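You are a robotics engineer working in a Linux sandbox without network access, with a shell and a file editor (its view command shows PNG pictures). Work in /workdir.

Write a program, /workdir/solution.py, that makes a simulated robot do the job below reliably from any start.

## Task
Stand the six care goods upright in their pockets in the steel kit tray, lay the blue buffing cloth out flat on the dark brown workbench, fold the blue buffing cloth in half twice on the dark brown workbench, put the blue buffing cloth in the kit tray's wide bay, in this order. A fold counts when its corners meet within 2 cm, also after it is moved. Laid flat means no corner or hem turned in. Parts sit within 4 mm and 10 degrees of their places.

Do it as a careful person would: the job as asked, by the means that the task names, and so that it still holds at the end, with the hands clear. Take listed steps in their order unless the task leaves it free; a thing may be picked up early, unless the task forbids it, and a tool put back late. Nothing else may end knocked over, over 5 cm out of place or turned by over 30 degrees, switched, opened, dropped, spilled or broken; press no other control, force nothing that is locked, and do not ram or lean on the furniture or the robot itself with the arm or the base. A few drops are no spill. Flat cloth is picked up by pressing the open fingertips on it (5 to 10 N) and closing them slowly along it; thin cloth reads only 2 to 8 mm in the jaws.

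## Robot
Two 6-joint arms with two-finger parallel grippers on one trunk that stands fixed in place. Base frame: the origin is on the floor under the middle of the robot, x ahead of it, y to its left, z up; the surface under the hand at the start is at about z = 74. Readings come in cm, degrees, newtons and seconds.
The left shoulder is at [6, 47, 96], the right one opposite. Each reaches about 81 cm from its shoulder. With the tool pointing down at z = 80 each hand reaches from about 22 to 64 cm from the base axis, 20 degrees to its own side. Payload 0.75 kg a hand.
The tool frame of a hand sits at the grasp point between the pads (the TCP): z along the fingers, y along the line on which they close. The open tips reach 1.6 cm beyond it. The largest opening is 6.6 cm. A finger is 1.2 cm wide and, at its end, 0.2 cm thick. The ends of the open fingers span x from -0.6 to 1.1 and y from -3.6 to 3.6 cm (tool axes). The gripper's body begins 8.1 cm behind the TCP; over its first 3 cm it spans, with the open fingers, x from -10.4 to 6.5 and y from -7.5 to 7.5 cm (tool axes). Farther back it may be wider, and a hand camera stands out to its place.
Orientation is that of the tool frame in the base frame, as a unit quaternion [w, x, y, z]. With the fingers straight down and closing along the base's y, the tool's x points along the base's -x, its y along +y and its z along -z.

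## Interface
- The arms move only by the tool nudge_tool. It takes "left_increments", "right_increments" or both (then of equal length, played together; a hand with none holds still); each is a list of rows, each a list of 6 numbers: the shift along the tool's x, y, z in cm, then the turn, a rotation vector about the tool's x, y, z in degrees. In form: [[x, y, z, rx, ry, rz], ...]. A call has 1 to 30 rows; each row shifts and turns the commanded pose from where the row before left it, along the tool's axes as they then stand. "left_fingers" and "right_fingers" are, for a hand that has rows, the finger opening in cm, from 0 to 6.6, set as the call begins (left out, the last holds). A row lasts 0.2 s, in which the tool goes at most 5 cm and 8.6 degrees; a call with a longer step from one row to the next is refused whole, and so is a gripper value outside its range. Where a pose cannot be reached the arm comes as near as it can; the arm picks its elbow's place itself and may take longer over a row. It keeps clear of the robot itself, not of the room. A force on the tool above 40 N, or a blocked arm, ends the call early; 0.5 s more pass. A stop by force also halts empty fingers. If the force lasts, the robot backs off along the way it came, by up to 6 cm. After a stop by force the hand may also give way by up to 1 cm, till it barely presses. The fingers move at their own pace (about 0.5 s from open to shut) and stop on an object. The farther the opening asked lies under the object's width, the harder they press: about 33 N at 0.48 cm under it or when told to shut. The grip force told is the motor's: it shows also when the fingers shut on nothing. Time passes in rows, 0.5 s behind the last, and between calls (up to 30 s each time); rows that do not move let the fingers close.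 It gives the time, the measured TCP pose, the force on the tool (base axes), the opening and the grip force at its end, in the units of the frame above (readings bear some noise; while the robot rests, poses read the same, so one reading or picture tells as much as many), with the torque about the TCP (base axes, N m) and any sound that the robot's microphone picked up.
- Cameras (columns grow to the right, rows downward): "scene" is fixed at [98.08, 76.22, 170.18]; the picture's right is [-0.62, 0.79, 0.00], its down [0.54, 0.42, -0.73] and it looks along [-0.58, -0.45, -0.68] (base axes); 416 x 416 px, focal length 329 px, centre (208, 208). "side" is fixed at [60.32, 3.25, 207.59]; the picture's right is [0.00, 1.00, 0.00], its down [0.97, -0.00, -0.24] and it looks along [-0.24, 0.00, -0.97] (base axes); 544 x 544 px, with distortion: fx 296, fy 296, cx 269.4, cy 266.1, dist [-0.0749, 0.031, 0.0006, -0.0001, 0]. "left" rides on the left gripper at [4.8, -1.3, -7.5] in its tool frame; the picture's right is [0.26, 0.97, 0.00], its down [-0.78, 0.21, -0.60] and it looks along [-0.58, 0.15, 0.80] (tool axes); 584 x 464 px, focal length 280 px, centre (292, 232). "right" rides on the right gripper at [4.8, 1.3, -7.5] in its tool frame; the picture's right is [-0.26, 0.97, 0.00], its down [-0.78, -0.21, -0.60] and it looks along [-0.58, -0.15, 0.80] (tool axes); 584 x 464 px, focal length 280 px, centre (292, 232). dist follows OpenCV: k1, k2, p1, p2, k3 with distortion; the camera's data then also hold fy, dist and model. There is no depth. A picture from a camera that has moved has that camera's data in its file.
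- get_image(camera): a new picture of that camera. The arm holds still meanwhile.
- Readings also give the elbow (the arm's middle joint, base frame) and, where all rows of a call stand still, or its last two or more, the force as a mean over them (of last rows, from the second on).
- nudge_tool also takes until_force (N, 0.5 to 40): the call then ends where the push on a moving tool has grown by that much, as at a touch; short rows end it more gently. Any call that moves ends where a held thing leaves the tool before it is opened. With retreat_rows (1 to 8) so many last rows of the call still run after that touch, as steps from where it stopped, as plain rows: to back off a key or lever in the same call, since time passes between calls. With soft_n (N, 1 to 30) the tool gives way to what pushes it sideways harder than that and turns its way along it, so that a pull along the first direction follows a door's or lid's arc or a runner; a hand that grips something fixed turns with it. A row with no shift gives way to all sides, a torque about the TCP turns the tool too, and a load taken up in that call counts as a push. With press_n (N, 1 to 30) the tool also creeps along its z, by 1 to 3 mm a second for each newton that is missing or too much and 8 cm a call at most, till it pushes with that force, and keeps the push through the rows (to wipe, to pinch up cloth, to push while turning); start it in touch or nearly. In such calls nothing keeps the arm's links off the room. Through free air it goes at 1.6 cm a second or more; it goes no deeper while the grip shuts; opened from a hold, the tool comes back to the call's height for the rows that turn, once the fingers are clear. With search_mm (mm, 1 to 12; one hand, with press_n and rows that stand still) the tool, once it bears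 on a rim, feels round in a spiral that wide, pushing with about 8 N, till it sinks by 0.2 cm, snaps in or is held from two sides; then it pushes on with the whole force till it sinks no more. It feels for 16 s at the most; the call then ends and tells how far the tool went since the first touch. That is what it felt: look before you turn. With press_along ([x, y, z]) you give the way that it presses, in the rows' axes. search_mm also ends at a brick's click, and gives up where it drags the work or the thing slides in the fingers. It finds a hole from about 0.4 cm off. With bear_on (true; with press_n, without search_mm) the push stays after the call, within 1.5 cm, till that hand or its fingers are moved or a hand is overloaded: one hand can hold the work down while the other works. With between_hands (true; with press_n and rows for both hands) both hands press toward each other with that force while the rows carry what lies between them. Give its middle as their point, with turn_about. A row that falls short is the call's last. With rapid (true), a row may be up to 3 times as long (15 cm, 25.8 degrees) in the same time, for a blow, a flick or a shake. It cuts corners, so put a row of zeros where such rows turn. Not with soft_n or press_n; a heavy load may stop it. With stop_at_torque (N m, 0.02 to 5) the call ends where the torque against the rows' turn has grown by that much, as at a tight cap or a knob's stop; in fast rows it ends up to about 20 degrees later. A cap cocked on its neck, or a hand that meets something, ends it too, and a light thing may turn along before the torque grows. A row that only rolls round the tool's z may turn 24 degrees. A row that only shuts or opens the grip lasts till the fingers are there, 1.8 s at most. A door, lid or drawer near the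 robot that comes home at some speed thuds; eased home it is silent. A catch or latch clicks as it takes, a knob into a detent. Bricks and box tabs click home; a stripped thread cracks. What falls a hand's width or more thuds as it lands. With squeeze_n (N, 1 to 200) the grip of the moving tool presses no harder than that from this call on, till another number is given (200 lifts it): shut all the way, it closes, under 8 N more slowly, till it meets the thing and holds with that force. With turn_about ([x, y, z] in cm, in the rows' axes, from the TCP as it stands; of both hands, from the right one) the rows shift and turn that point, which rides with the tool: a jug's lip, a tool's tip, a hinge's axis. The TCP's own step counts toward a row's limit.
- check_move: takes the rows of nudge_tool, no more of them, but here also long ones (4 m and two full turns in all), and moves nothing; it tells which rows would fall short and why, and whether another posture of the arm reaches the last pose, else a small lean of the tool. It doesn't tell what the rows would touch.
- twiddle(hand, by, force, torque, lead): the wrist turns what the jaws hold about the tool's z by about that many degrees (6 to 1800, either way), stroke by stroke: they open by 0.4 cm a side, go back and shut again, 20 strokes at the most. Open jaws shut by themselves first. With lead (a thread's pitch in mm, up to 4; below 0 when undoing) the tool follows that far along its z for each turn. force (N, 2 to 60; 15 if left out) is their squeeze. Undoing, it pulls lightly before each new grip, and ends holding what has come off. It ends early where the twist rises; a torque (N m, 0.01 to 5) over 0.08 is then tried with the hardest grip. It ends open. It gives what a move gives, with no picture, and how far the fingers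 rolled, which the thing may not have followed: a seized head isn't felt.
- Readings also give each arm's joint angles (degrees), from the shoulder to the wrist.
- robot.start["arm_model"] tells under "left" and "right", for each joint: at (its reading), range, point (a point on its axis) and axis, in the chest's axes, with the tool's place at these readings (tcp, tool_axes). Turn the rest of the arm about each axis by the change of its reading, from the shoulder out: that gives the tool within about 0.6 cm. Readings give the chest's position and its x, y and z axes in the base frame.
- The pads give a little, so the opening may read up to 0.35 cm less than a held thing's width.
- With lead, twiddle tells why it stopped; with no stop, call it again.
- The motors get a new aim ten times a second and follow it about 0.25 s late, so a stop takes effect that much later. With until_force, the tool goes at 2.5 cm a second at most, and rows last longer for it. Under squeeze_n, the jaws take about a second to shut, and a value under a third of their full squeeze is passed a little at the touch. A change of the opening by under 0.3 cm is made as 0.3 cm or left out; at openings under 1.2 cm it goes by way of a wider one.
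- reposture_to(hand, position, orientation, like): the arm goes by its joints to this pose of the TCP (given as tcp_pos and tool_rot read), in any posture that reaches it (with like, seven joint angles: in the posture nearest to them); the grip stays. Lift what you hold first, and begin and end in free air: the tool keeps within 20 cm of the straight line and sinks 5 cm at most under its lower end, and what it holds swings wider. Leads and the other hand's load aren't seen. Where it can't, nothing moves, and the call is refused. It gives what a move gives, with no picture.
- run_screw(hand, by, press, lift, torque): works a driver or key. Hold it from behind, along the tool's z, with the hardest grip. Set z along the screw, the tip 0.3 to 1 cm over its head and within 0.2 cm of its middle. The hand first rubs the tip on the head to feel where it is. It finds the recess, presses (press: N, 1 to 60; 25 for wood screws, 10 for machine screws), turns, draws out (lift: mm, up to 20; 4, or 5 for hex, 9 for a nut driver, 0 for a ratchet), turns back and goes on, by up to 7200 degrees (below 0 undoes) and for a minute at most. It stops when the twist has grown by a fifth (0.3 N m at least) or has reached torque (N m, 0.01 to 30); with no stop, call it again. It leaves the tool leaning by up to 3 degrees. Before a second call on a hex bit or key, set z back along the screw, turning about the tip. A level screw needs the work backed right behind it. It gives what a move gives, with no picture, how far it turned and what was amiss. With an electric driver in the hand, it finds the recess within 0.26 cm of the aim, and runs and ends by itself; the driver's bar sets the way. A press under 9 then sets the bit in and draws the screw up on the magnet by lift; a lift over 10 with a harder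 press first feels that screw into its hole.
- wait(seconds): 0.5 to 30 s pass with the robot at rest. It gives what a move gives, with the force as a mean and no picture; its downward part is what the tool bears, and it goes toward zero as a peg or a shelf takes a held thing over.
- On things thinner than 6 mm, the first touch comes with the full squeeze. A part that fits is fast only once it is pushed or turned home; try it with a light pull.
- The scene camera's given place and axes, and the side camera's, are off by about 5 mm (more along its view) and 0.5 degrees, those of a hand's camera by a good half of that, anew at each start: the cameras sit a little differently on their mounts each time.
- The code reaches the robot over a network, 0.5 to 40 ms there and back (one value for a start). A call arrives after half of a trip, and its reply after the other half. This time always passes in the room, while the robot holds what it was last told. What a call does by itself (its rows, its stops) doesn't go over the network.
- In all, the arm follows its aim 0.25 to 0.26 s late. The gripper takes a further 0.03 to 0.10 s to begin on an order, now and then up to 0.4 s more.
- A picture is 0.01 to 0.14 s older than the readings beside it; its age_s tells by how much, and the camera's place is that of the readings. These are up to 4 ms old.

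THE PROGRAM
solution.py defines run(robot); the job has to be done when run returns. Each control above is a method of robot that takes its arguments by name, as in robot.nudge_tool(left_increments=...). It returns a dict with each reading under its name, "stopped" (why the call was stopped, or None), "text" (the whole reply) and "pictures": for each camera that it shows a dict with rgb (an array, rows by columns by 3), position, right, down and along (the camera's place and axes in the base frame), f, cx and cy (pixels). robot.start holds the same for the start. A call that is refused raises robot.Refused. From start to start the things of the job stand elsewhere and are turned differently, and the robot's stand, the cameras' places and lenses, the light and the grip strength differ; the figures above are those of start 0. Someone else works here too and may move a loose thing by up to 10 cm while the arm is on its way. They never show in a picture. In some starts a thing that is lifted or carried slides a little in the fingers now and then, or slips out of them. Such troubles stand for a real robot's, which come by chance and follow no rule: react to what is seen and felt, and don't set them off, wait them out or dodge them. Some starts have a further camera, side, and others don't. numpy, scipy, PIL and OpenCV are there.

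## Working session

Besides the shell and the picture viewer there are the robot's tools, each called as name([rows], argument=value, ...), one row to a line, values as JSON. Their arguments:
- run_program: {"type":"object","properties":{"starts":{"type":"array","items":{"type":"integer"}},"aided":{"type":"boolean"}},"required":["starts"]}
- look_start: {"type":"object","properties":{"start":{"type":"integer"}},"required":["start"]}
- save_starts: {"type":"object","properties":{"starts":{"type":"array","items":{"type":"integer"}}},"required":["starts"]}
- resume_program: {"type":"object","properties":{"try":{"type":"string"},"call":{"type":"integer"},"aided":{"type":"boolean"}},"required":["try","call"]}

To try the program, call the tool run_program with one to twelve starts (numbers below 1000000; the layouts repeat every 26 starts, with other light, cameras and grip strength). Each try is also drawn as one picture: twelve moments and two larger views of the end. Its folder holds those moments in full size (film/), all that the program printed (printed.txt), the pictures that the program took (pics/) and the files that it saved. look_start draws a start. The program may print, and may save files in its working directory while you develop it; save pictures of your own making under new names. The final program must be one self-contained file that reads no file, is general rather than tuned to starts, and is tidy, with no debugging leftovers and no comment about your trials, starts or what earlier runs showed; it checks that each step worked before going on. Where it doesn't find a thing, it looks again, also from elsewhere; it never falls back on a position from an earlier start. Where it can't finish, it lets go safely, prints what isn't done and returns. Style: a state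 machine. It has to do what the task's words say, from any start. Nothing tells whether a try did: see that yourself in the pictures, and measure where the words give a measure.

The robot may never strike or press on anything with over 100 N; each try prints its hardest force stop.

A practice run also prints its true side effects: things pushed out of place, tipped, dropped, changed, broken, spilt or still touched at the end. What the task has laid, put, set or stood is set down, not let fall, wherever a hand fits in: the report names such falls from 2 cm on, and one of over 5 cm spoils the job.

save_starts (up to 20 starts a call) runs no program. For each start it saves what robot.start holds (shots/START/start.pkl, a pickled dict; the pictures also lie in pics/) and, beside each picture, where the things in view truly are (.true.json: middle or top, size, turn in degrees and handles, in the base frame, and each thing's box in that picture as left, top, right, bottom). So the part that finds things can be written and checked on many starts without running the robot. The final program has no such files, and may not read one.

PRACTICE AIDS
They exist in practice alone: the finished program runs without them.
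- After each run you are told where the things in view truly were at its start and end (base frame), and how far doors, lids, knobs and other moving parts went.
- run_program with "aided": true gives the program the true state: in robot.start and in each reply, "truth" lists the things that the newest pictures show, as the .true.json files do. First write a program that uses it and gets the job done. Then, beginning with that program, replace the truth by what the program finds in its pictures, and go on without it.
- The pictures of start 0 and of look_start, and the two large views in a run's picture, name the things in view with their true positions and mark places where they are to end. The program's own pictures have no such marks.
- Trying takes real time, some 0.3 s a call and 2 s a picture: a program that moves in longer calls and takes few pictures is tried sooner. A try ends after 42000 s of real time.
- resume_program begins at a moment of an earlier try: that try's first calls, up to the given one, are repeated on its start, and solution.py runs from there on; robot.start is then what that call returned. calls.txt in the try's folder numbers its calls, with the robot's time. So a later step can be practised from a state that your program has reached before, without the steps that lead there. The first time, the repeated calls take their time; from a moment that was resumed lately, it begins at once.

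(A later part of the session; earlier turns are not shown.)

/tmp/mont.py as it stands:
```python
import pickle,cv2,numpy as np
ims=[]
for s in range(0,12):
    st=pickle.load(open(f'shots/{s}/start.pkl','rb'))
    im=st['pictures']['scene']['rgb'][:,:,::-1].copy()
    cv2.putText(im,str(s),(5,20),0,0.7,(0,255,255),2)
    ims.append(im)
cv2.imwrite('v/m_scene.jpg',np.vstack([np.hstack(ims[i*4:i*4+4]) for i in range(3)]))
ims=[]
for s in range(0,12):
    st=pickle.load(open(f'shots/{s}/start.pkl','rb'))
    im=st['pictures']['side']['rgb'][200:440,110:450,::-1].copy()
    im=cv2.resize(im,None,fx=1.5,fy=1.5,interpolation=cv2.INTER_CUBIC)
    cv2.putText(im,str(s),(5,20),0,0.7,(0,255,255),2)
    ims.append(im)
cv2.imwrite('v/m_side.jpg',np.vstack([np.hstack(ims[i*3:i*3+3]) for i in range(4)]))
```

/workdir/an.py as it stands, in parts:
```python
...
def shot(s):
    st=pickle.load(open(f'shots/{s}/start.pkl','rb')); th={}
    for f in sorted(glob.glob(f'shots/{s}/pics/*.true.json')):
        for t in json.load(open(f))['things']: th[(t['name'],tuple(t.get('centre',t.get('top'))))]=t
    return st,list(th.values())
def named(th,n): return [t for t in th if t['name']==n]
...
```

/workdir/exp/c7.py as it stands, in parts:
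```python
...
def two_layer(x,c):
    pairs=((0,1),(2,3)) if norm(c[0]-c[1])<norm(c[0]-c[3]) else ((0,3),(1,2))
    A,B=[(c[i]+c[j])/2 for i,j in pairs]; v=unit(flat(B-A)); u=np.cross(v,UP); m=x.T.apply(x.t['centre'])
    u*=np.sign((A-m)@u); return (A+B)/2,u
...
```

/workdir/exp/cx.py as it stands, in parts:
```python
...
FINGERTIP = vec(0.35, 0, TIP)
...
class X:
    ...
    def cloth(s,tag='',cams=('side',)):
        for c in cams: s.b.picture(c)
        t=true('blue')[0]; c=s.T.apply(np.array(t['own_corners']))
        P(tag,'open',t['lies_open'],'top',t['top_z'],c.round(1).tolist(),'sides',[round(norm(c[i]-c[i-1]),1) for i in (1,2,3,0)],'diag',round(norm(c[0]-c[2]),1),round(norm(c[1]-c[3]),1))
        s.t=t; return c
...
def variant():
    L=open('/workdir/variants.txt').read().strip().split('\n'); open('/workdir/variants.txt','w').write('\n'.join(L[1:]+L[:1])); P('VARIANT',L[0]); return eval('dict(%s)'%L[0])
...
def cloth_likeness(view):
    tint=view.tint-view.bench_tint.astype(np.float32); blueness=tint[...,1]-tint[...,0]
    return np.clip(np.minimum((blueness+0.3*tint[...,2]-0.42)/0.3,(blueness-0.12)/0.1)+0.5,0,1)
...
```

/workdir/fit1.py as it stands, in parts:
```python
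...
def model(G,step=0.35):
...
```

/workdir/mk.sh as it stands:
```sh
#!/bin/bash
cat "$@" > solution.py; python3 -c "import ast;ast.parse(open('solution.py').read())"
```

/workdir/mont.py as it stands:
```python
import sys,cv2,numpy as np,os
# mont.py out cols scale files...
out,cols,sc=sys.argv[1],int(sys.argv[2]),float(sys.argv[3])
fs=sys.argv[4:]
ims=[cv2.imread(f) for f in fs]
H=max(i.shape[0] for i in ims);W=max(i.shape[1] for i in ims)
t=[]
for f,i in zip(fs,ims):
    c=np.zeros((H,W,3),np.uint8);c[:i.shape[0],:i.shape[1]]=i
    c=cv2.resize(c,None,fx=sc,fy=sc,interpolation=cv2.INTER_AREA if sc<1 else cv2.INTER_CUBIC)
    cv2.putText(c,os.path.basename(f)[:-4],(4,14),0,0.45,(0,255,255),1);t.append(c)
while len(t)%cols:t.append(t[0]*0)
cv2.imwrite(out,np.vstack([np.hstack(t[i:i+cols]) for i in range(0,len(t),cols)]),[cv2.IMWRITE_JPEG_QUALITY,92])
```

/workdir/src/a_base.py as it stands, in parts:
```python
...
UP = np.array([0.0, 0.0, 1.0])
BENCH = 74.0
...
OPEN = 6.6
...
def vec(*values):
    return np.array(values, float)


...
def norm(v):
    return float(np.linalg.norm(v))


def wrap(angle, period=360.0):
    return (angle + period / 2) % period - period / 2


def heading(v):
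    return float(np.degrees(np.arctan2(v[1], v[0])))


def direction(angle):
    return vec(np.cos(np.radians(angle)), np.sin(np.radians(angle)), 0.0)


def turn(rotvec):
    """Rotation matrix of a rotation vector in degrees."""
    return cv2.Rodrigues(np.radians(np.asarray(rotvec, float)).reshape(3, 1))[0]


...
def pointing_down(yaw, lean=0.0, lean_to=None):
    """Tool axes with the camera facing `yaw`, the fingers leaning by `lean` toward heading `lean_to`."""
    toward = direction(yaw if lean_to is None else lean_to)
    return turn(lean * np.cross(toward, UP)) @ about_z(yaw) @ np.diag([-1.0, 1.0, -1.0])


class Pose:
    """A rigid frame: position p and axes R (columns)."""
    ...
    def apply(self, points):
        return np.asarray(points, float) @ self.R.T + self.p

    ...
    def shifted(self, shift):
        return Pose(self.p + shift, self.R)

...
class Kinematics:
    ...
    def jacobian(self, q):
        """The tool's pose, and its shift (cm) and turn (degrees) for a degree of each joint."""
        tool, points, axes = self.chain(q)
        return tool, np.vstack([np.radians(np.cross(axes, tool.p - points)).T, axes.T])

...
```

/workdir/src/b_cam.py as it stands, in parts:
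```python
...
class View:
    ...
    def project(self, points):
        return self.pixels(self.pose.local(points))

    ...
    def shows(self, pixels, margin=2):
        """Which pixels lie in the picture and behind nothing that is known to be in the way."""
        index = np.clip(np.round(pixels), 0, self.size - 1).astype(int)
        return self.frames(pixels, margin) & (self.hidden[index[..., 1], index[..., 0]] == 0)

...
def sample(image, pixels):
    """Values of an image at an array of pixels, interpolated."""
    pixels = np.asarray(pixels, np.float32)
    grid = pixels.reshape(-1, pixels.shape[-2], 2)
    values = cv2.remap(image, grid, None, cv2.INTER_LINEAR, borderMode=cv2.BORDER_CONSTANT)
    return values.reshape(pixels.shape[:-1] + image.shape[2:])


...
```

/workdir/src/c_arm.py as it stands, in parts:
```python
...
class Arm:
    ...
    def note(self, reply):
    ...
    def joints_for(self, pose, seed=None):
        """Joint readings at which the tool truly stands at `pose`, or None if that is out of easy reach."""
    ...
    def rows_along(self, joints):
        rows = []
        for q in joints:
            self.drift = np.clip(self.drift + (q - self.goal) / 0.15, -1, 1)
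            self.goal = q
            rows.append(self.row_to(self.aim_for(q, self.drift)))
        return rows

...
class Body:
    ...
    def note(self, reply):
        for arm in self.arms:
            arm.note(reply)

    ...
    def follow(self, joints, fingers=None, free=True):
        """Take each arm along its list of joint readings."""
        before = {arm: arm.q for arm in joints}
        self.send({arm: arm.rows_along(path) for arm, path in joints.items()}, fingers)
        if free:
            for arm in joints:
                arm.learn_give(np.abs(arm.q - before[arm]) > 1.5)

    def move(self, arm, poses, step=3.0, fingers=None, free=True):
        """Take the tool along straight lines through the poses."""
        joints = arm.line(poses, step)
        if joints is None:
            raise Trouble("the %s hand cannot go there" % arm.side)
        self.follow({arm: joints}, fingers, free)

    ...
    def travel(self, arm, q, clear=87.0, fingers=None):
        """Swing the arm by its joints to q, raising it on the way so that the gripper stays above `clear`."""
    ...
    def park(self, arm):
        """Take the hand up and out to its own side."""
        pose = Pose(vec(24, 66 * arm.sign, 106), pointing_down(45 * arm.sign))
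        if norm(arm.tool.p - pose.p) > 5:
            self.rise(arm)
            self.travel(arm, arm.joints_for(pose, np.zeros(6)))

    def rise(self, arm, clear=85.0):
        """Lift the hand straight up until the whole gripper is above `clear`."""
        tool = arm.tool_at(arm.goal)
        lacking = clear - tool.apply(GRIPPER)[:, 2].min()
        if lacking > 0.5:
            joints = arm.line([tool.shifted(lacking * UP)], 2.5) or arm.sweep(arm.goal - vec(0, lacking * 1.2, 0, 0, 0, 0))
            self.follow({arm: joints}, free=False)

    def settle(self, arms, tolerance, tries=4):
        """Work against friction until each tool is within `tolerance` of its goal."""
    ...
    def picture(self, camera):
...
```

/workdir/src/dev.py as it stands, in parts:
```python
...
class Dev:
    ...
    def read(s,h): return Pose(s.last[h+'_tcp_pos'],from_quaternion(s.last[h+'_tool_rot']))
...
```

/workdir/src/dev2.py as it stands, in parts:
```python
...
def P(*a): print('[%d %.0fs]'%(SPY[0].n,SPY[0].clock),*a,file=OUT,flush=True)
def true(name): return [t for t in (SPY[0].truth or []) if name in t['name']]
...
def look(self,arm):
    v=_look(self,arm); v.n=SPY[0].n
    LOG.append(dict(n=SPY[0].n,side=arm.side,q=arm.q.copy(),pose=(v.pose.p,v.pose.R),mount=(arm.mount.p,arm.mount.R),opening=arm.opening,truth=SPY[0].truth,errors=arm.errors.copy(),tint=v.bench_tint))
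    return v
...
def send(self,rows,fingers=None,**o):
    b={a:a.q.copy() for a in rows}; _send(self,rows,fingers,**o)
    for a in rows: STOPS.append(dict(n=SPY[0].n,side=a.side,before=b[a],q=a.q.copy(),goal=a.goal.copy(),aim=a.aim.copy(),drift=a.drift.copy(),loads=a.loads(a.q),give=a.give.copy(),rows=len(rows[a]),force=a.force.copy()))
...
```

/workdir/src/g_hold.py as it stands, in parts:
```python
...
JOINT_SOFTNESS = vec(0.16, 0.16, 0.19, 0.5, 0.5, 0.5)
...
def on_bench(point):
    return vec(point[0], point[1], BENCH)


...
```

```bash
cd /workdir; for d in runs/028* runs/029* runs/037*; do echo $d; grep TRIAL $d/out.txt | cut -c1-200; done; cat an.py | head -60; cat start0/pics/000_scene.true.json 2>/dev/null | head -5; ls start0/pics
```

```text
runs/028_start1
[357 459s] TRIAL 3.0 1.0 8 1 R 0.20/33 [82.4 74.8] L 0.22/34 [84.3 74.7]
[369 469s] TRIAL 2.2 1.0 8 1 R 0.00/24 [74.1 74.6] L 0.17/34 [82.2 74.7]
[381 480s] TRIAL 3.0 1.0 8 0 R 0.20/33 [82.3 74.9] L 0.17/34 [82.  74.6]
[392 491s] TRIAL 4.0 1.0 8 1 R 0.25/33 [82. 75.] L 0.38/31 [81.1 82.2]
[407 504s] TRIAL 3.0 1.0 14 1 R 0.21/33 [83.4 74.6] L 0.18/33 [83.6 74.9]
runs/029_start1
[358 460s] TRIAL 3.0 1.0 8 6 R 0.25/8 [84.7 82.3] L 0.24/33 [83.3 81.3]
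[373 473s] TRIAL 3.0 1.0 8 15 R 0.20/33 [84.  83.4] L 0.20/12 [84.3 74.9]
[387 485s] TRIAL 4.0 1.0 8 6 R 0.28/9 [83.6 82.5] L 0.31/11 [83.5 81.9]
[401 498s] TRIAL 3.0 1.0 8 30 R 0.29/33 [81.5 81.9] L 0.28/9 [82.9 83.1]
[414 510s] TRIAL 3.0 1.0 8 10 R 0.34/9 [83.  83.8] L 0.28/5 [85. 81.]
runs/037_start1
[362 492s] TRIAL 1.8 3.7 6 15 0.6 lean 15.0 bottom out 0.7 [(2.0, 0.7, 0.2)] 0.2 8.3
[377 506s] TRIAL 1.8 3.7 6 25 0.6 lean 8.0 bottom out 0.5 [(2.8, 0.4, 0.2)] 0.18 32.8
[392 520s] TRIAL 1.8 3.7 6 40 0.6 lean 2.0 bottom out 0.2 [(3.4, 0.9, 0.17)] 0.17 33.4
[405 533s] TRIAL 1.8 2.7 6 15 0.6 lean 12.0 bottom out 0.1 [(1.5, 0.4, 0.18)] 0.18 33.0
[419 547s] TRIAL 1.8 2.7 6 25 0.6 lean 7.0 bottom out 0.2 [(0.1, 0.6, 0.18)] 0.17 32.6
[431 559s] TRIAL 1.8 2.7 6 40 0.6 lean 4.0 bottom out 0.1 [(0.2, 0.6, 0.18)] 0.18 32.3
[445 574s] TRIAL 1.8 3.7 4 15 0.6 lean 13.0 bottom out 0.1 [(2.4, 0.3, 0.2)] 0.2 7.2
[458 587s] TRIAL 1.8 3.7 4 25 0.6 lean 10.0 bottom out -0.1 [(3.0, 0.4, 0.2)] 0.2 33.2
[471 600s] TRIAL 1.8 3.7 9 10 0.6 lean 9.0 bottom out -0.3 [(1.6, 0.5, 0.41)] 0.29 7.2
[486 616s] TRIAL 1.8 4.5 6 20 0.6 lean 14.0 bottom out -0.1 [(3.1, 0.2, 0.15)] 0.15 32.9
[501 630s] TRIAL 1.8 3.7 6 15 0.6 lean 11.0 bottom out -0.3 [(0.3, 0.1, 0.27)] 0.27 9.1
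[516 644s] TRIAL 1.8 3.7 6 25 0.6 lean 7.0 bottom out -0.3 [(0.3, 0.7, 0.22)] 0.22 32.6
import sys,pickle,json,glob,os
for _f in sorted(glob.glob('/workdir/src/[a-z]_*.py')): exec(compile(open(_f).read(),_f,'exec'))
np.set_printoptions(linewidth=200,suppress=True,precision=2)
def load(d):
    st,log=pickle.load(open(f'runs/{d}/log.pkl','rb'))
    chest=Pose(st['chest position'],np.array(st['chest axes']).T)
    K={h:Kinematics(st['arm_model'][h],chest) for h in('left','right')}
    return st,log,K
def rd(r,h): return Pose(r[h+'_tcp_pos'],from_quaternion(r[h+'_tool_rot']))
def shot(s):
    st=pickle.load(open(f'shots/{s}/start.pkl','rb')); th={}
    for f in sorted(glob.glob(f'shots/{s}/pics/*.true.json')):
        for t in json.load(open(f))['things']: th[(t['name'],tuple(t.get('centre',t.get('top'))))]=t
    return st,list(th.values())
def named(th,n): return [t for t in th if t['name']==n]
def save(f,rgb): cv2.imwrite('v/'+f,np.ascontiguousarray(rgb[:,:,::-1]),[cv2.IMWRITE_JPEG_QUALITY,92])
def grid(ims,cols):
    ims=list(ims)
    while len(ims)%cols: ims.append(ims[0]*0)
    return np.vstack([np.hstack(ims[i:i+cols]) for i in range(0,len(ims),cols)])
def hand_views(d):
    L=pickle.load(open(f'runs/{d}/log.pkl','rb')); out=[]
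    fs=sorted([f[:-4] for f in glob.glob(f'runs/{d}/pics/*.png') if f.endswith(('_left.png','_right.png'))],key=lambda f:int(os.path.basename(f).split('_')[0]))
    fs=fs[-len(L['log']):]
    for e,f in zip(L['log'],fs):
        assert f.endswith(e['side'])
        j=json.load(open(f+'.json')); j['rgb']=cv2.imread(f+'.png')[:,:,::-1]
        v=View(j); v.given=v.pose; v.pose=Pose(*e['pose']); v.q=e['q']; v.e=e; v.bench_tint=e.get('tint',v.bench_tint); v.f=f; v.n=e['n']; v.side=e['side']
        v.tool=v.pose@Pose(*e['mount']).inverse()
        for side in(-1,1): v.hide(v.tool.apply(finger_points(side,e['opening'])),6)
        out.append(v)
    return L,out
TRUE={'bottle':'polish bottle','jar':'wax jar','bar':'buffing bar','block':'scouring block','brush':'hand brush'}
def draw(im,v,t,col=(0,255,255),k=1,off=(0,0)):
    for c,_,px in t.drawn(v): cv2.polylines(im,[np.round(((px+0.5-off)*k-0.5)*16).astype(np.int32)],True,col,1,cv2.LINE_AA,4)
def crop(v,ts,size=260,r=6.0,c=None):
    c=ts[0].middle if c is None else c; p=v.project(c); r=v.focal[0]*r/v.pose.local(c)[2]; k=size/2/r; off=p+0.5-r
    im=cv2.warpAffine(v.rgb,np.array([[k,0,(0.5-off[0])*k-0.5],[0,k,(0.5-off[1])*k-0.5]]),(size,size),flags=cv2.INTER_CUBIC)
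    im=(255*(im/255.)**0.75).astype(np.uint8)
    for t in ts: draw(im,v,t,k=k,off=off)
    return im
000_left.json
000_left.png
000_right.json
000_right.png
000_scene.json
000_scene.png
000_side.json
000_side.png
```

```bash
cd /workdir; cat > exp/c9.py <<'EOF'
np.set_printoptions(legacy='1.25')
def hem_profile(view,E,u,half=0.6,z=BENCH+0.15,span=(-5,4)):
    v=np.cross(UP,u); s=np.arange(span[0],span[1],0.05); t=np.linspace(-half,half,9)
    pts=vec(*E[:2],z)+s[:,None,None]*u+t[None,:,None]*v; px=view.project(pts)
    sh=view.shows(px); bl=(sample(cloth_likeness(view),px)>0.5)&sh
    return s,bl.sum(1)/np.maximum(sh.sum(1),1),sh.mean(1)
def find_hem(view,E,u):
    s,bl,sh=hem_profile(view,E,u); ok=sh>0.3
    cost=[(1-bl[:i])[ok[:i]].sum()+bl[i:][ok[i:]].sum() for i in range(len(s))]
    return E+s[int(np.argmin(cost))]*u
class Edge:
    def __init__(s,arm,E,u,roll,lean,facing):
        s.arm,s.E,s.u=arm,E,u
        ahead=direction(heading(u)+facing); axis=np.cross(ahead*np.sign(ahead@(E-arm.shoulder)),UP)
        s.R=turn(lean*axis)@turn(roll*np.cross(UP,u))@pointing_down(heading(u)+facing); s.lean=lean
        s.joints=arm.joints_for(s.tool(0,4),np.zeros(6))
    def tool(s,at,opening):
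        outer=vec(0,np.sign(s.R[:,1]@s.u)*opening/2,0); edge=vec(0.5*np.sign(-s.R[2,0])*min(1.0,abs(s.R[2,0])/0.15),0,0)
        return Pose(s.E+at*s.u-s.R@(FINGERTIP+outer+edge)+0.2*UP,s.R)
    def at(s): return (s.arm.tool.p-s.tool(0,s.arm.opening).p)@s.u
    def z(s): return (s.arm.tool.p-s.tool(0,s.arm.opening).p)[2]
    def pressing(s,at,opening,F,drag=0):
        q=s.arm.joints_for(s.tool(at,opening),s.joints)
        return q-0.46*F*JOINT_SOFTNESS*((UP+drag*s.u)@s.arm.model.jacobian(q)[1][:3])
def edge_for(arm,E,u,roll,o):
    for lean in range(0,50,2):
        for facing in sorted((90,-90),key=lambda f:abs(wrap(heading(u)+f-heading(E-arm.shoulder)))):
            e=Edge(arm,E,u,roll,lean,facing)
            if e.joints is not None and abs(e.joints[5])<160 and all(q is not None and q[2]>24 and q[1]<67.5 for q in [arm.joints_for(e.tool(a,w).shifted(h*UP),e.joints) for a,w,h in ((2,o,0),(-6,o,0),(-6,o,6),(2,o,6))]): return e
def plough(x,arm,E,u,gap=1.0,depth=2.5,o=4.0,F=4,roll=10,speed=0.4,ff=1.0,more=0.0,squeeze=200,F2=None,look=True,n=4):
    b=x.b; e=edge_for(arm,E,u,roll,o); log=[]
    if norm(arm.tool.p-E)>16: b.travel(arm,arm.joints_for(e.tool(gap,o).shifted(6*UP),e.joints),79,OPEN)
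    else: b.move(arm,[e.tool(gap,o).shifted(5*UP)],2.5,fingers=OPEN)
    hem=find_hem(b.look(arm),E,u); log.append(round((hem-E)@u,1)); e.E=hem
    b.move(arm,[e.tool(gap,o).shifted(1.0*UP)],2.0,fingers=o); b.settle([arm],0.25)
    b.follow({arm:list(np.linspace(arm.goal,e.pressing(gap,o,F),5)[1:])},free=False); note=lambda:log.append((round(e.at(),1),round(e.z(),2),round(arm.force[2]))); note()
    cmd=gap
    for k in range(3):
        lack=e.at()+depth
        if lack<0.4: break
        lack=min(lack,cmd+7)
        b.follow({arm:[e.pressing(c,o,F,ff) for c in np.linspace(cmd,cmd-lack,int(lack/speed)+2)[1:]]},free=False); cmd-=lack; note()
    if look: b.look(arm)
    F2=F2 or F; cmd=cmd if more else e.at()
    b.send({arm:arm.rows_along([e.pressing(cmd-more*s,o*(1-s),F2,ff*bool(more)) for s in np.linspace(0,1,n+1)[1:]])},0.0,squeeze_n=squeeze); note(); log.append((arm.opening,arm.grip))
    return e,log
def check(x,e,log,k):
    b=x.b; arm=e.arm; at=e.at()
    try: b.move(arm,[e.tool(at,0).shifted(2*UP),e.tool(-4,0).shifted(6*UP)],1.5,free=False,fingers=0.0)
    except Slip: log.append('slip')
    s,bl,sh=hem_profile(b.look(arm),e.E,e.u,2.0); w=(s>-2)&(s<-0.5)
    P('TRIAL',k,'lean',e.lean,log,arm.opening,arm.grip,'BLUE %.2f/%.1f'%(bl[w].mean(),sh[w].mean()))
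    try: b.move(arm,[e.tool(-1.0,0).shifted(1.2*UP)],1.5,free=False)
    except Slip: pass
    b.send({arm:[[0.0]*6]},3.0,squeeze_n=200); b.move(arm,[e.tool(1,0).shifted(6*UP)],2.5,free=False)
def experiment(job):
    x=X(job); L,R=x.L,x.R; b=x.b; b.park(R); V=variant()
    for i,k in enumerate(V['t']):
        b.picture('side'); x.t=true('blue')[0]; c=x.T.apply(np.array(x.t['own_corners'])); E,u=two_layer(x,c); v=np.cross(UP,u)
        E=on_bench(E+v*(0,8,-4,4,-8,0,8)[i]); k=dict(V.get('all',{}),**k)
        try: e,log=plough(x,L,E,u,**k); check(x,e,log,k)
        except Slip: P('slip',k); b.send({L:[[0.0]*6]},3.0); b.rise(L,80)
EOF
cat > variants.txt <<'EOF'
all=dict(roll=10,F=4),t=[{},{},{},{},{}]
all=dict(roll=20,F=4),t=[{},{},{},{},{}]
all=dict(roll=10,F=4,depth=1.0,more=1.5),t=[{},{},{},{},{}]
all=dict(roll=6,F=7,depth=2.0,squeeze=7,n=8),t=[{},{},{},{},{}]
EOF
./mk.sh src/[a-h]_*.py src/dev2.py exp/cx.py exp/c7.py exp/c9.py
```

```text
(no output)
```

resume_program(try="035_start1", call=349, aided=true)

```text
start 1: the program ran to its end; ended at 533 s after 56 calls; force stops 0; side effects: none; picture: runs/039_start1/film.png
truly, at the start (base frame, cm): steel kit tray middle [37.1, 32.0, 75.4], turned -91.0 degrees; polish bottle middle [59.5, 35.2, 78.4], turned -171.0 degrees; wax jar middle [62.9, 8.6, 76.0], turned -174.0 degrees; buffing bar middle [72.6, 32.4, 77.1], turned -46.0 degrees; buffing bar middle [60.2, 19.6, 77.1], turned 83.0 degrees; scouring block middle [75.7, 38.5, 76.3], turned 22.0 degrees; hand brush middle [60.2, 27.6, 76.5], turned -128.0 degrees; blue buffing cloth middle [47.2, -7.3, 76.7], its own corners [[48.4, -13.6, 74.2], [57.3, -13.3, 74.1], [50.3, -12.5, 79.3], [38.9, 1.7, 74.1]], 17% lying open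; dark brown workbench top [60.0, -30.5, 74.0], turned -90.0 degrees; kit tray's wide bay top [37.0, 28.5, 74.4], turned -91.0 degrees
truly, at the end (base frame, cm): steel kit tray middle [37.2, 31.9, 75.4], turned -92.0 degrees; polish bottle middle [28.0, 41.8, 78.8], turned -169.0 degrees; wax jar middle [33.4, 41.6, 76.4], turned -125.0 degrees; buffing bar middle [38.8, 43.3, 77.5], turned -92.0 degrees; buffing bar middle [38.7, 39.5, 77.5], turned 89.0 degrees; scouring block middle [42.9, 41.4, 76.7], turned 88.0 degrees; hand brush middle [47.3, 41.2, 76.9], turned -92.0 degrees; blue buffing cloth middle [45.1, -6.3, 74.3], its own corners [[61.9, -5.6, 74.6], [36.8, 8.7, 74.4], [37.2, 8.5, 74.5], [60.9, -3.3, 74.1]], 49% lying open; dark brown workbench top [60.0, -30.5, 74.0], turned -90.0 degrees; kit tray's wide bay top [37.1, 28.4, 74.4], turned -92.0 degrees; sleeve nut middle [88.9, 2.6, 82.7], turned -90.0 degrees; sleeve nut middle [89.0, 2.6, 93.5], turned -90.0 degrees
EXC
```

```bash
cd /workdir; grep -E 'TRIAL|slip|Error|VARIANT' runs/039*/out.txt | cut -c1-260
```

```text
[351 476s] VARIANT all=dict(roll=10,F=4),t=[{},{},{},{},{}]
[361 490s] TRIAL {'roll': 10, 'F': 4} lean 24 [0.7, (1.1, -0.15, 7), (-2.5, -0.14, 2), (-2.9, 0.09, 2), (0.22, 33.4)] 0.21 33.0 BLUE 0.21/1.0
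[375 503s] TRIAL {'roll': 10, 'F': 4} lean 0 [0.2, (1.1, -0.09, 2), (-2.4, -0.16, 2), (-3.0, 0.76, 7), (0.31, 31.8)] 0.24 32.7 BLUE 0.00/0.9
[388 516s] TRIAL {'roll': 10, 'F': 4} lean 34 [-0.2, (1.0, -0.17, 2), (-2.2, -0.14, 2), (-2.6, 0.04, 2), (0.32, 32.9)] 0.32 33.2 BLUE 1.00/1.0
[401 529s] TRIAL {'roll': 10, 'F': 4} lean 6 [0.1, (1.1, -0.1, 8), (-2.5, -0.12, 2), (-2.7, 0.15, 2), (0.52, 13.6)] 0.21 32.9 BLUE 0.00/1.0
```

```bash
cd /workdir; tail -8 runs/039*/out.txt | cut -c1-200; python3 mont.py v/a.jpg 3 0.75 $(ls runs/039_start1/pics/*_left.png | sort -V | tail -12)
```

```text
  File "solution.py", line 2418, in plough
    else: b.move(arm,[e.tool(gap,o).shifted(5*UP)],2.5,fingers=OPEN)
          ~~~~~~^^^^^^^^^^^^^^^^^^^^^^^^^^^^^^^^^^^^^^^^^^^^^^^^^^^^
  File "solution.py", line 635, in move
    raise Trouble("the %s hand cannot go there" % arm.side)
<run_path>.Trouble: the left hand cannot go there

[405 533s] real 147.5910289287567
```

View /workdir/v/a.jpg

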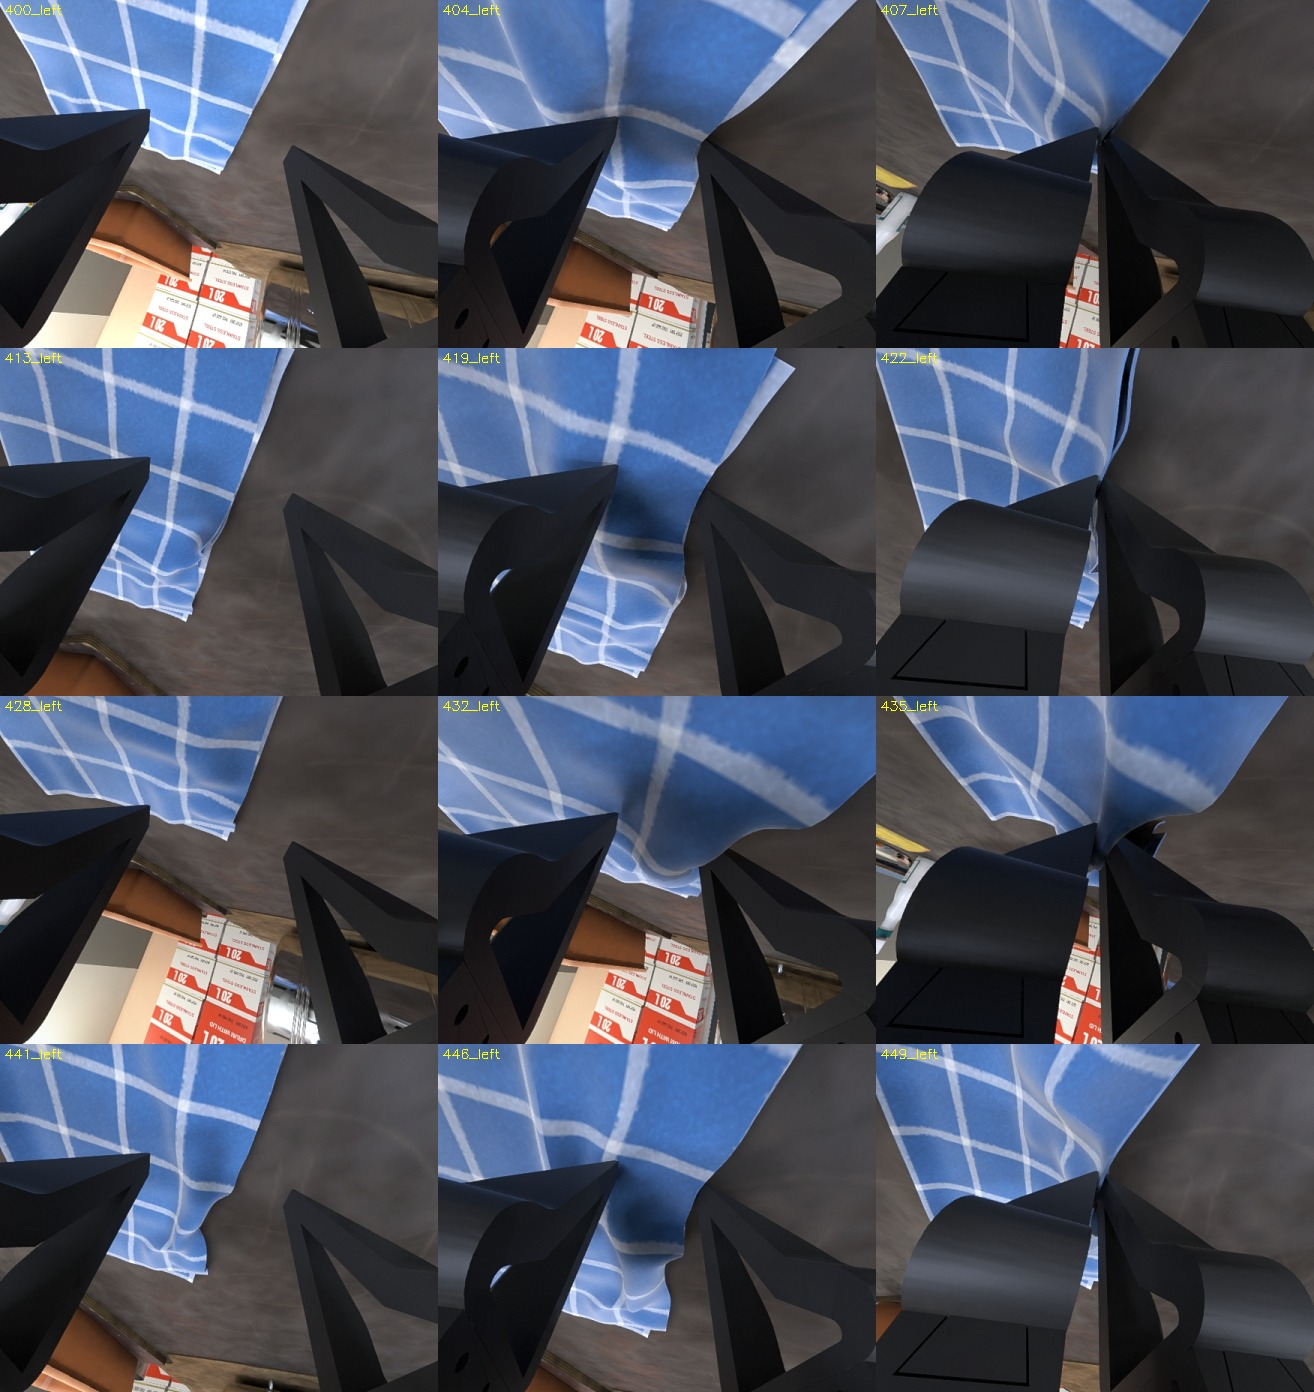

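```bash
cd /workdir; sed -i 's/if norm(arm.tool.p-E)>16: b.travel/if norm(arm.tool.p-E)>16 or arm.line([e.tool(gap,o).shifted(5*UP)],2.5) is None: b.travel/; s/(0,8,-4,4,-8,0,8)/(0,8,-3,4,11,0,8)/' exp/c9.py; ./mk.sh src/[a-h]_*.py src/dev2.py exp/cx.py exp/c7.py exp/c9.py
```

```text
(no output)
```

resume_program(try="035_start1", call=349, aided=true)

```text
start 1: the program ran to its end; ended at 548 s after 72 calls; force stops 0; side effects: none; picture: runs/040_start1/film.png
truly, at the start (base frame, cm): steel kit tray middle [37.1, 32.0, 75.4], turned -91.0 degrees; polish bottle middle [59.5, 35.2, 78.4], turned -171.0 degrees; wax jar middle [62.9, 8.6, 76.0], turned -174.0 degrees; buffing bar middle [72.6, 32.4, 77.1], turned -46.0 degrees; buffing bar middle [60.2, 19.6, 77.1], turned 83.0 degrees; scouring block middle [75.7, 38.5, 76.3], turned 22.0 degrees; hand brush middle [60.2, 27.6, 76.5], turned -128.0 degrees; blue buffing cloth middle [47.2, -7.3, 76.7], its own corners [[48.4, -13.6, 74.2], [57.3, -13.3, 74.1], [50.3, -12.5, 79.3], [38.9, 1.7, 74.1]], 17% lying open; dark brown workbench top [60.0, -30.5, 74.0], turned -90.0 degrees; kit tray's wide bay top [37.0, 28.5, 74.4], turned -91.0 degrees
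truly, at the end (base frame, cm): steel kit tray middle [37.2, 31.9, 75.4], turned -92.0 degrees; polish bottle middle [28.0, 41.8, 78.8], turned -169.0 degrees; wax jar middle [33.4, 41.6, 76.4], turned -125.0 degrees; buffing bar middle [38.8, 43.3, 77.5], turned -92.0 degrees; buffing bar middle [38.7, 39.5, 77.5], turned 89.0 degrees; scouring block middle [42.9, 41.4, 76.7], turned 88.0 degrees; hand brush middle [47.3, 41.2, 76.9], turned -92.0 degrees; blue buffing cloth middle [45.8, -4.5, 74.3], its own corners [[62.6, -3.4, 74.7], [38.2, 10.3, 74.5], [38.1, 10.6, 74.8], [60.8, -1.8, 74.3]], 49% lying open; dark brown workbench top [60.0, -30.5, 74.0], turned -90.0 degrees; kit tray's wide bay top [37.1, 28.4, 74.4], turned -92.0 degrees
```

resume_program(try="035_start1", call=349, aided=true)

```text
start 1: the program ran to its end; ended at 542 s after 69 calls; force stops 0; side effects: none; picture: runs/041_start1/film.png
truly, at the start (base frame, cm): steel kit tray middle [37.1, 32.0, 75.4], turned -91.0 degrees; polish bottle middle [59.5, 35.2, 78.4], turned -171.0 degrees; wax jar middle [62.9, 8.6, 76.0], turned -174.0 degrees; buffing bar middle [72.6, 32.4, 77.1], turned -46.0 degrees; buffing bar middle [60.2, 19.6, 77.1], turned 83.0 degrees; scouring block middle [75.7, 38.5, 76.3], turned 22.0 degrees; hand brush middle [60.2, 27.6, 76.5], turned -128.0 degrees; blue buffing cloth middle [47.2, -7.3, 76.7], its own corners [[48.4, -13.6, 74.2], [57.3, -13.3, 74.1], [50.3, -12.5, 79.3], [38.9, 1.7, 74.1]], 17% lying open; dark brown workbench top [60.0, -30.5, 74.0], turned -90.0 degrees; kit tray's wide bay top [37.0, 28.5, 74.4], turned -91.0 degrees
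truly, at the end (base frame, cm): steel kit tray middle [37.2, 31.9, 75.4], turned -92.0 degrees; polish bottle middle [28.0, 41.8, 78.8], turned -169.0 degrees; wax jar middle [33.4, 41.6, 76.4], turned -125.0 degrees; buffing bar middle [38.8, 43.3, 77.5], turned -92.0 degrees; buffing bar middle [38.7, 39.5, 77.5], turned 89.0 degrees; scouring block middle [42.9, 41.4, 76.7], turned 88.0 degrees; hand brush middle [47.3, 41.2, 76.9], turned -92.0 degrees; blue buffing cloth middle [43.4, -8.1, 74.2], its own corners [[60.3, -7.8, 74.3], [36.6, 7.3, 74.9], [35.7, 7.1, 74.9], [59.6, -7.0, 74.3]], 50% lying open; dark brown workbench top [60.0, -30.5, 74.0], turned -90.0 degrees; kit tray's wide bay top [37.1, 28.4, 74.4], turned -92.0 degrees
```

```bash
cd /workdir; grep -hE 'TRIAL|slip|Error|VARIANT|real' runs/04[01]*/out.txt | cut -c1-260; nproc
```

```text
[351 476s] VARIANT all=dict(roll=20,F=4),t=[{},{},{},{},{}]
[361 490s] TRIAL {'roll': 20, 'F': 4} lean 18 [0.8, (1.0, -0.12, 6), (-2.3, -0.13, 2), (-3.3, 0.73, 5), (0.34, 32.9)] 0.31 33.4 BLUE 0.68/1.0
[377 505s] TRIAL {'roll': 20, 'F': 4} lean 0 [-0.5, (1.0, -0.1, 5), (-2.0, -0.1, 3), (-2.4, -0.11, 4), (-2.9, 0.38, 3), (0.34, 33.1)] 0.2 33.1 BLUE 0.00/0.9
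[391 519s] TRIAL {'roll': 20, 'F': 4} lean 24 [-0.4, (0.9, -0.12, 6), (-2.3, -0.12, 3), (-3.4, 0.41, 9), (0.29, 32.9)] 0.27 32.9 BLUE 0.17/1.0
[405 532s] TRIAL {'roll': 20, 'F': 4} lean 0 [-0.8, (1.0, -0.11, 2), (-2.4, -0.12, 2), (-2.9, 0.22, 3), (0.31, 14.5)] 0.31 14.6 BLUE 0.00/0.9
[418 545s] TRIAL {'roll': 20, 'F': 4} lean 0 [-0.2, (1.0, -0.09, 5), (-2.4, -0.11, 2), (-3.3, 0.24, 6), (0.29, 33.1)] 0.28 32.7 BLUE 0.00/1.0
[421 548s] real 252.275541305542
[351 476s] VARIANT all=dict(roll=10,F=4,depth=1.0,more=1.5),t=[{},{},{},{},{}]
[361 489s] TRIAL {'roll': 10, 'F': 4, 'depth': 1.0, 'more': 1.5} lean 24 [0.7, (1.2, -0.16, 10), (-1.2, -0.14, 1), (-3.5, 0.8, 7), (0.22, 33.1)] 0.22 33.0 BLUE 0.00/1.0
[374 501s] TRIAL {'roll': 10, 'F': 4, 'depth': 1.0, 'more': 1.5} lean 0 [0.5, (1.1, -0.14, 6), (-1.1, -0.14, 1), (-3.1, 0.61, 9), (0.34, 33.4)] 0.24 32.9 BLUE 0.00/1.0
[388 514s] TRIAL {'roll': 10, 'F': 4, 'depth': 1.0, 'more': 1.5} lean 30 [-0.1, (1.0, -0.15, 1), (-0.8, -0.17, 1), (-3.1, 0.46, 9), (0.41, 32.7)] 0.21 32.9 BLUE 0.09/1.0
[401 526s] TRIAL {'roll': 10, 'F': 4, 'depth': 1.0, 'more': 1.5} lean 8 [0.1, (1.0, -0.17, 7), (-0.8, -0.15, 2), (-2.8, 0.03, 5), (0.32, 6.9)] 0.28 5.5 BLUE 0.00/1.0
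[415 538s] TRIAL {'roll': 10, 'F': 4, 'depth': 1.0, 'more': 1.5} lean 0 [-0.1, (0.9, -0.12, 4), (-0.7, -0.14, 2), (-3.0, 0.48, 10), (0.22, 33.0)] 0.22 32.8 BLUE 0.00/1.0
[418 542s] real 172.71863102912903
2
```

```bash
cd /workdir; cat src/d_tray.py | sed -n 1,40p; grep -n "def bench_grain" -A48 src/d_tray.py
```

```text
# ---------------------------------------------------------------- the tray

FLOOR, FOAM, RIM = 74.4, 76.4, 76.8
TRAY_HALF = vec(13.4, 12.3)
STRIP, STRIP_EDGE = -9.637, -6.126
# kind of thing, middle in the tray's frame, half sizes (one for a round pocket)
POCKETS = (("brush", vec(STRIP, 9.755), (2.92, 0.92)), ("block", vec(STRIP, 5.53), (2.62, 1.52)),
           ("jar", vec(STRIP, -4.117), (2.52,)), ("bar", vec(STRIP - 1.91, 1.21), (1.22, 1.22)),
           ("bar", vec(STRIP + 1.91, 1.21), (1.22, 1.22)), ("bottle", vec(STRIP, -9.545), (1.72,)))


def level_frame(x, y, yaw):
    return Pose([x, y, 0.0], about_z(yaw))


def tray_edges():
    """Edge points in the tray's frame, the directions in which each drops off, and which belong to the rim."""
    rows = []

    def straight(middle, drop, half, z, step, rim=False):
        rows.extend((np.append(middle + t * drop[::-1], z), np.append(drop, 0), rim)
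                    for t in np.linspace(-half, half, int(2 * half / step) + 1))

    for _, middle, half in POCKETS:
        if len(half) == 1:
            for angle in np.linspace(0, 360, int(18 * half[0]), endpoint=False):
                rows.append((np.append(middle, FOAM) + half[0] * direction(angle), -direction(angle), False))
        else:
            for out in (vec(1, 0), vec(-1, 0), vec(0, 1), vec(0, -1)):
                straight(middle + out * half, -out, 0.8 * np.abs(out[::-1]) @ half, FOAM, 0.3)
    straight(vec(STRIP_EDGE, 0), vec(1, 0), 11.0, FOAM, 0.4)
    for out in (vec(1, 0), vec(-1, 0), vec(0, 1), vec(0, -1)):
        straight(out * TRAY_HALF, out, np.abs(out[::-1]) @ TRAY_HALF - 1.4, RIM, 0.7, True)
    return [np.array(column) for column in zip(*rows)]


EDGE_POINTS, EDGE_DROPS, EDGE_IS_RIM = tray_edges()

153:def bench_grain(view):
154-    """The bench's mottle on the chart as a view shows it, and where the bench is bare."""
155-    points = BENCH_CHART.points(BENCH)
156-    pixels = view.project(points)
157-    steep = view.pose.p[2] - BENCH > 0.55 * np.linalg.norm(points - view.pose.p, axis=2)
158-    plain = cv2.GaussianBlur(sample(view.likeness("bench"), pixels), (0, 0), 1.5) > 0.6
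159-    bare = cv2.erode((plain & steep & view.shows(pixels)).astype(np.float32), np.ones((5, 5)))
160-    shade = sample(view.shade, pixels)
161-    fine, coarse = (cv2.GaussianBlur(shade * bare, (0, 0), width) / (cv2.GaussianBlur(bare, (0, 0), width) + 1e-4)
162-                    for width in (1.5, 6))
163-    return np.clip(fine - coarse, -0.08, 0.08) * bare, bare
164-
165-
166-def fit_to_bench(view, grain):
167-    """Move the view's camera until the bench's mottle matches the known one. Returns the matches and their information."""
168-    start, fault, half = view.pose, np.zeros(6), 18
169-    for reach, noises in ((30, (30, 10, 4)), (8, (3, 1.5)), (4, (1.0,))):
170-        own, bare = bench_grain(view)
171-        cells, shifts = [], []
172-        for row in range(half + reach, BENCH_CHART.shape[0] - half - reach, half):
173-            for column in range(half + reach, BENCH_CHART.shape[1] - half - reach, half):
174-                around = lambda image, size: image[row - size:row + size + 1, column - size:column + size + 1]
175-                if around(bare, half).mean() < 0.8 or (around(grain, half) != 0).mean() < 0.7:
176-                    continue
177-                scores = cv2.matchTemplate(around(grain, half + reach), around(own, half), cv2.TM_CCOEFF_NORMED)
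178-                _, best, _, (x, y) = cv2.minMaxLoc(scores[1:-1, 1:-1])
179-                if best > 0.55:
180-                    lines = np.array([scores[y + 1, x:x + 3], scores[y:y + 3, x + 1]])
181-                    finer = (lines[:, 2] - lines[:, 0]) / (2 * np.maximum(2 * best - lines[:, 0] - lines[:, 2], 1e-4))
182-                    cells.append((column, row))
183-                    shifts.append(vec(x, y) + 1 - reach + np.clip(finer, -1, 1))
184-        if len(cells) < 10:
185-            return 0, None
186-        on_bench = lambda cells: np.column_stack([BENCH_CHART.places(cells), np.full(len(cells), BENCH)])
187-        pixels, points = view.project(on_bench(cells)), on_bench(np.add(cells, shifts))
188-        for noise in noises:
189-            misses = lambda x: (view.pixels(start.moved(x).local(points)) - pixels).ravel() / noise
190-            fault, miss, information = robust_fit(misses, fault, spread(2, 2, 2, 5, 5, 5))
191-        view.pose = start.moved(fault)
192-    return int((np.hypot(*miss.reshape(-1, 2).T) < 1.5).sum()), information
193-
194-
195-# ---------------------------------------------------------------- calibration
196-
197-class Calibration:
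198-    """Both arms' errors and the tray's place, fitted to all sightings. Place 0 is the bench's, which stays put."""
199-
200-    def __init__(self, arms, tray):
201-        self.arms = arms
```

```bash
cd /workdir; cat > lay.py <<'EOF'
exec(open('an.py').read())
for s in range(26):
    try: st,th=shot(s)
    except Exception as e: print(s,'no'); continue
    t=named(th,'steel kit tray')[0]; c=named(th,'blue buffing cloth')[0]; b=named(th,'dark brown workbench')[0]
    print(s,'tray',t['centre'][:2],t['yaw'],'bench',b['top'][:2],'cloth',c['centre'][:2],np.array(c['own_corners']).round().astype(int).tolist(),c['lies_open'])
print(sorted({t['name'] for t in th}))
EOF
python3 lay.py
```

```text
0 tray [37.7, 28.3] -89.0 bench [60.0, -30.5] cloth [49.4, -6.0] [[50, -12, 74], [58, -15, 74], [52, -13, 78], [43, 2, 74]] 0.17
1 tray [37.1, 32.0] -91.0 bench [60.0, -30.5] cloth [47.2, -7.3] [[48, -14, 74], [57, -13, 74], [50, -12, 79], [39, 2, 74]] 0.17
2 tray [40.0, 24.1] -180.0 bench [60.0, -30.5] cloth [42.4, -8.3] [[46, -11, 74], [56, -8, 74], [52, -10, 78], [28, -11, 74]] 0.23
3 tray [41.6, 50.3] 177.0 bench [60.0, -10.5] cloth [41.3, 8.2] [[43, 2, 74], [52, 2, 74], [44, 1, 76], [35, 20, 75]] 0.21
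4 tray [36.5, 26.9] 171.0 bench [55.0, -35.5] cloth [38.3, -13.0] [[39, -19, 74], [46, -22, 76], [43, -19, 79], [29, -5, 74]] 0.18
5 tray [43.8, 53.0] -93.0 bench [65.0, -10.5] cloth [46.8, 13.0] [[50, 7, 74], [58, 9, 74], [52, 8, 76], [35, 19, 74]] 0.19
6 tray [32.5, 26.0] -88.0 bench [55.0, -35.5] cloth [33.1, -14.3] [[33, -21, 74], [43, -20, 74], [33, -22, 77], [26, -9, 74]] 0.16
7 tray [35.0, 27.9] -92.0 bench [55.0, -35.5] cloth [41.9, -12.7] [[42, -19, 74], [52, -21, 74], [44, -19, 77], [34, -8, 74]] 0.18
8 tray [37.6, 47.5] -89.0 bench [60.0, -10.5] cloth [37.8, 14.9] [[40, 8, 74], [49, 8, 74], [40, 8, 77], [30, 25, 74]] 0.2
9 tray [37.7, 30.6] -90.0 bench [60.0, -20.5] cloth [44.3, -0.5] [[47, -6, 74], [56, -5, 74], [48, -6, 79], [32, 4, 74]] 0.21
10 tray [33.7, 24.3] -86.0 bench [55.0, -35.5] cloth [36.9, -16.9] [[39, -22, 74], [48, -25, 74], [42, -23, 76], [27, -9, 74]] 0.21
11 tray [35.2, 26.6] 89.0 bench [55.0, -35.5] cloth [33.3, -7.9] [[33, -14, 74], [41, -18, 74], [37, -12, 80], [25, 1, 74]] 0.2
12 tray [42.7, 53.8] 178.0 bench [60.0, -10.5] cloth [40.2, 12.0] [[42, 6, 74], [52, 7, 74], [44, 7, 77], [29, 20, 74]] 0.19
13 tray [32.7, 28.5] -92.0 bench [55.0, -35.5] cloth [37.3, -17.2] [[39, -23, 74], [47, -24, 74], [41, -23, 78], [26, -12, 74]] 0.19
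14 tray [35.7, 24.8] 74.0 bench [55.0, -35.5] cloth [39.0, -15.8] [[42, -22, 74], [51, -17, 74], [42, -21, 78], [27, -14, 74]] 0.2
15 tray [37.5, 45.7] -100.0 bench [60.0, -10.5] cloth [42.7, 9.1] [[48, 6, 74], [56, 10, 74], [50, 7, 74], [28, 9, 74]] 0.23
16 tray [34.8, 27.7] -94.0 bench [55.0, -35.5] cloth [32.7, -15.0] [[36, -20, 74], [45, -14, 74], [36, -21, 78], [22, -11, 74]] 0.18
17 tray [36.3, 13.6] 91.0 bench [55.0, -35.5] cloth [41.8, -18.1] [[44, -24, 74], [53, -23, 74], [47, -23, 79], [31, -11, 74]] 0.19
18 tray [40.3, 40.8] -86.0 bench [60.0, -10.5] cloth [38.7, 10.0] [[41, 4, 74], [50, 5, 74], [43, 4, 78], [26, 17, 74]] 0.18
19 tray [40.2, 51.8] -93.0 bench [60.0, -10.5] cloth [42.1, 9.2] [[46, 6, 74], [55, 12, 74], [50, 6, 77], [31, 6, 74]] 0.19
20 tray [38.0, 33.4] -90.0 bench [60.0, -30.5] cloth [40.9, -12.1] [[44, -18, 74], [53, -16, 74], [45, -18, 78], [28, -6, 74]] 0.19
21 tray [37.5, 46.2] -92.0 bench [60.0, -10.5] cloth [40.8, 15.5] [[42, 9, 74], [52, 10, 74], [44, 9, 76], [32, 24, 74]] 0.18
22 tray [32.8, 28.1] -94.0 bench [55.0, -35.5] cloth [36.6, -18.8] [[40, -24, 74], [49, -22, 74], [40, -25, 78], [26, -18, 74]] 0.18
23 tray [39.5, 43.4] -89.0 bench [60.0, -10.5] cloth [38.1, 10.7] [[39, 5, 74], [47, 3, 75], [41, 7, 78], [33, 19, 74]] 0.17
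24 tray [32.7, 21.2] 94.0 bench [50.0, -40.5] cloth [40.1, -21.0] [[42, -28, 74], [52, -27, 74], [44, -25, 80], [32, -12, 74]] 0.2
25 tray [34.7, 22.7] 7.0 bench [55.0, -35.5] cloth [38.0, -12.9] [[38, -19, 74], [48, -20, 74], [40, -20, 77], [30, -5, 74]] 0.17
['blue buffing cloth', 'buffing bar', 'dark brown workbench', 'hand brush', "kit tray's wide bay", 'polish bottle', 'scouring block', 'steel kit tray', 'wax jar']
```

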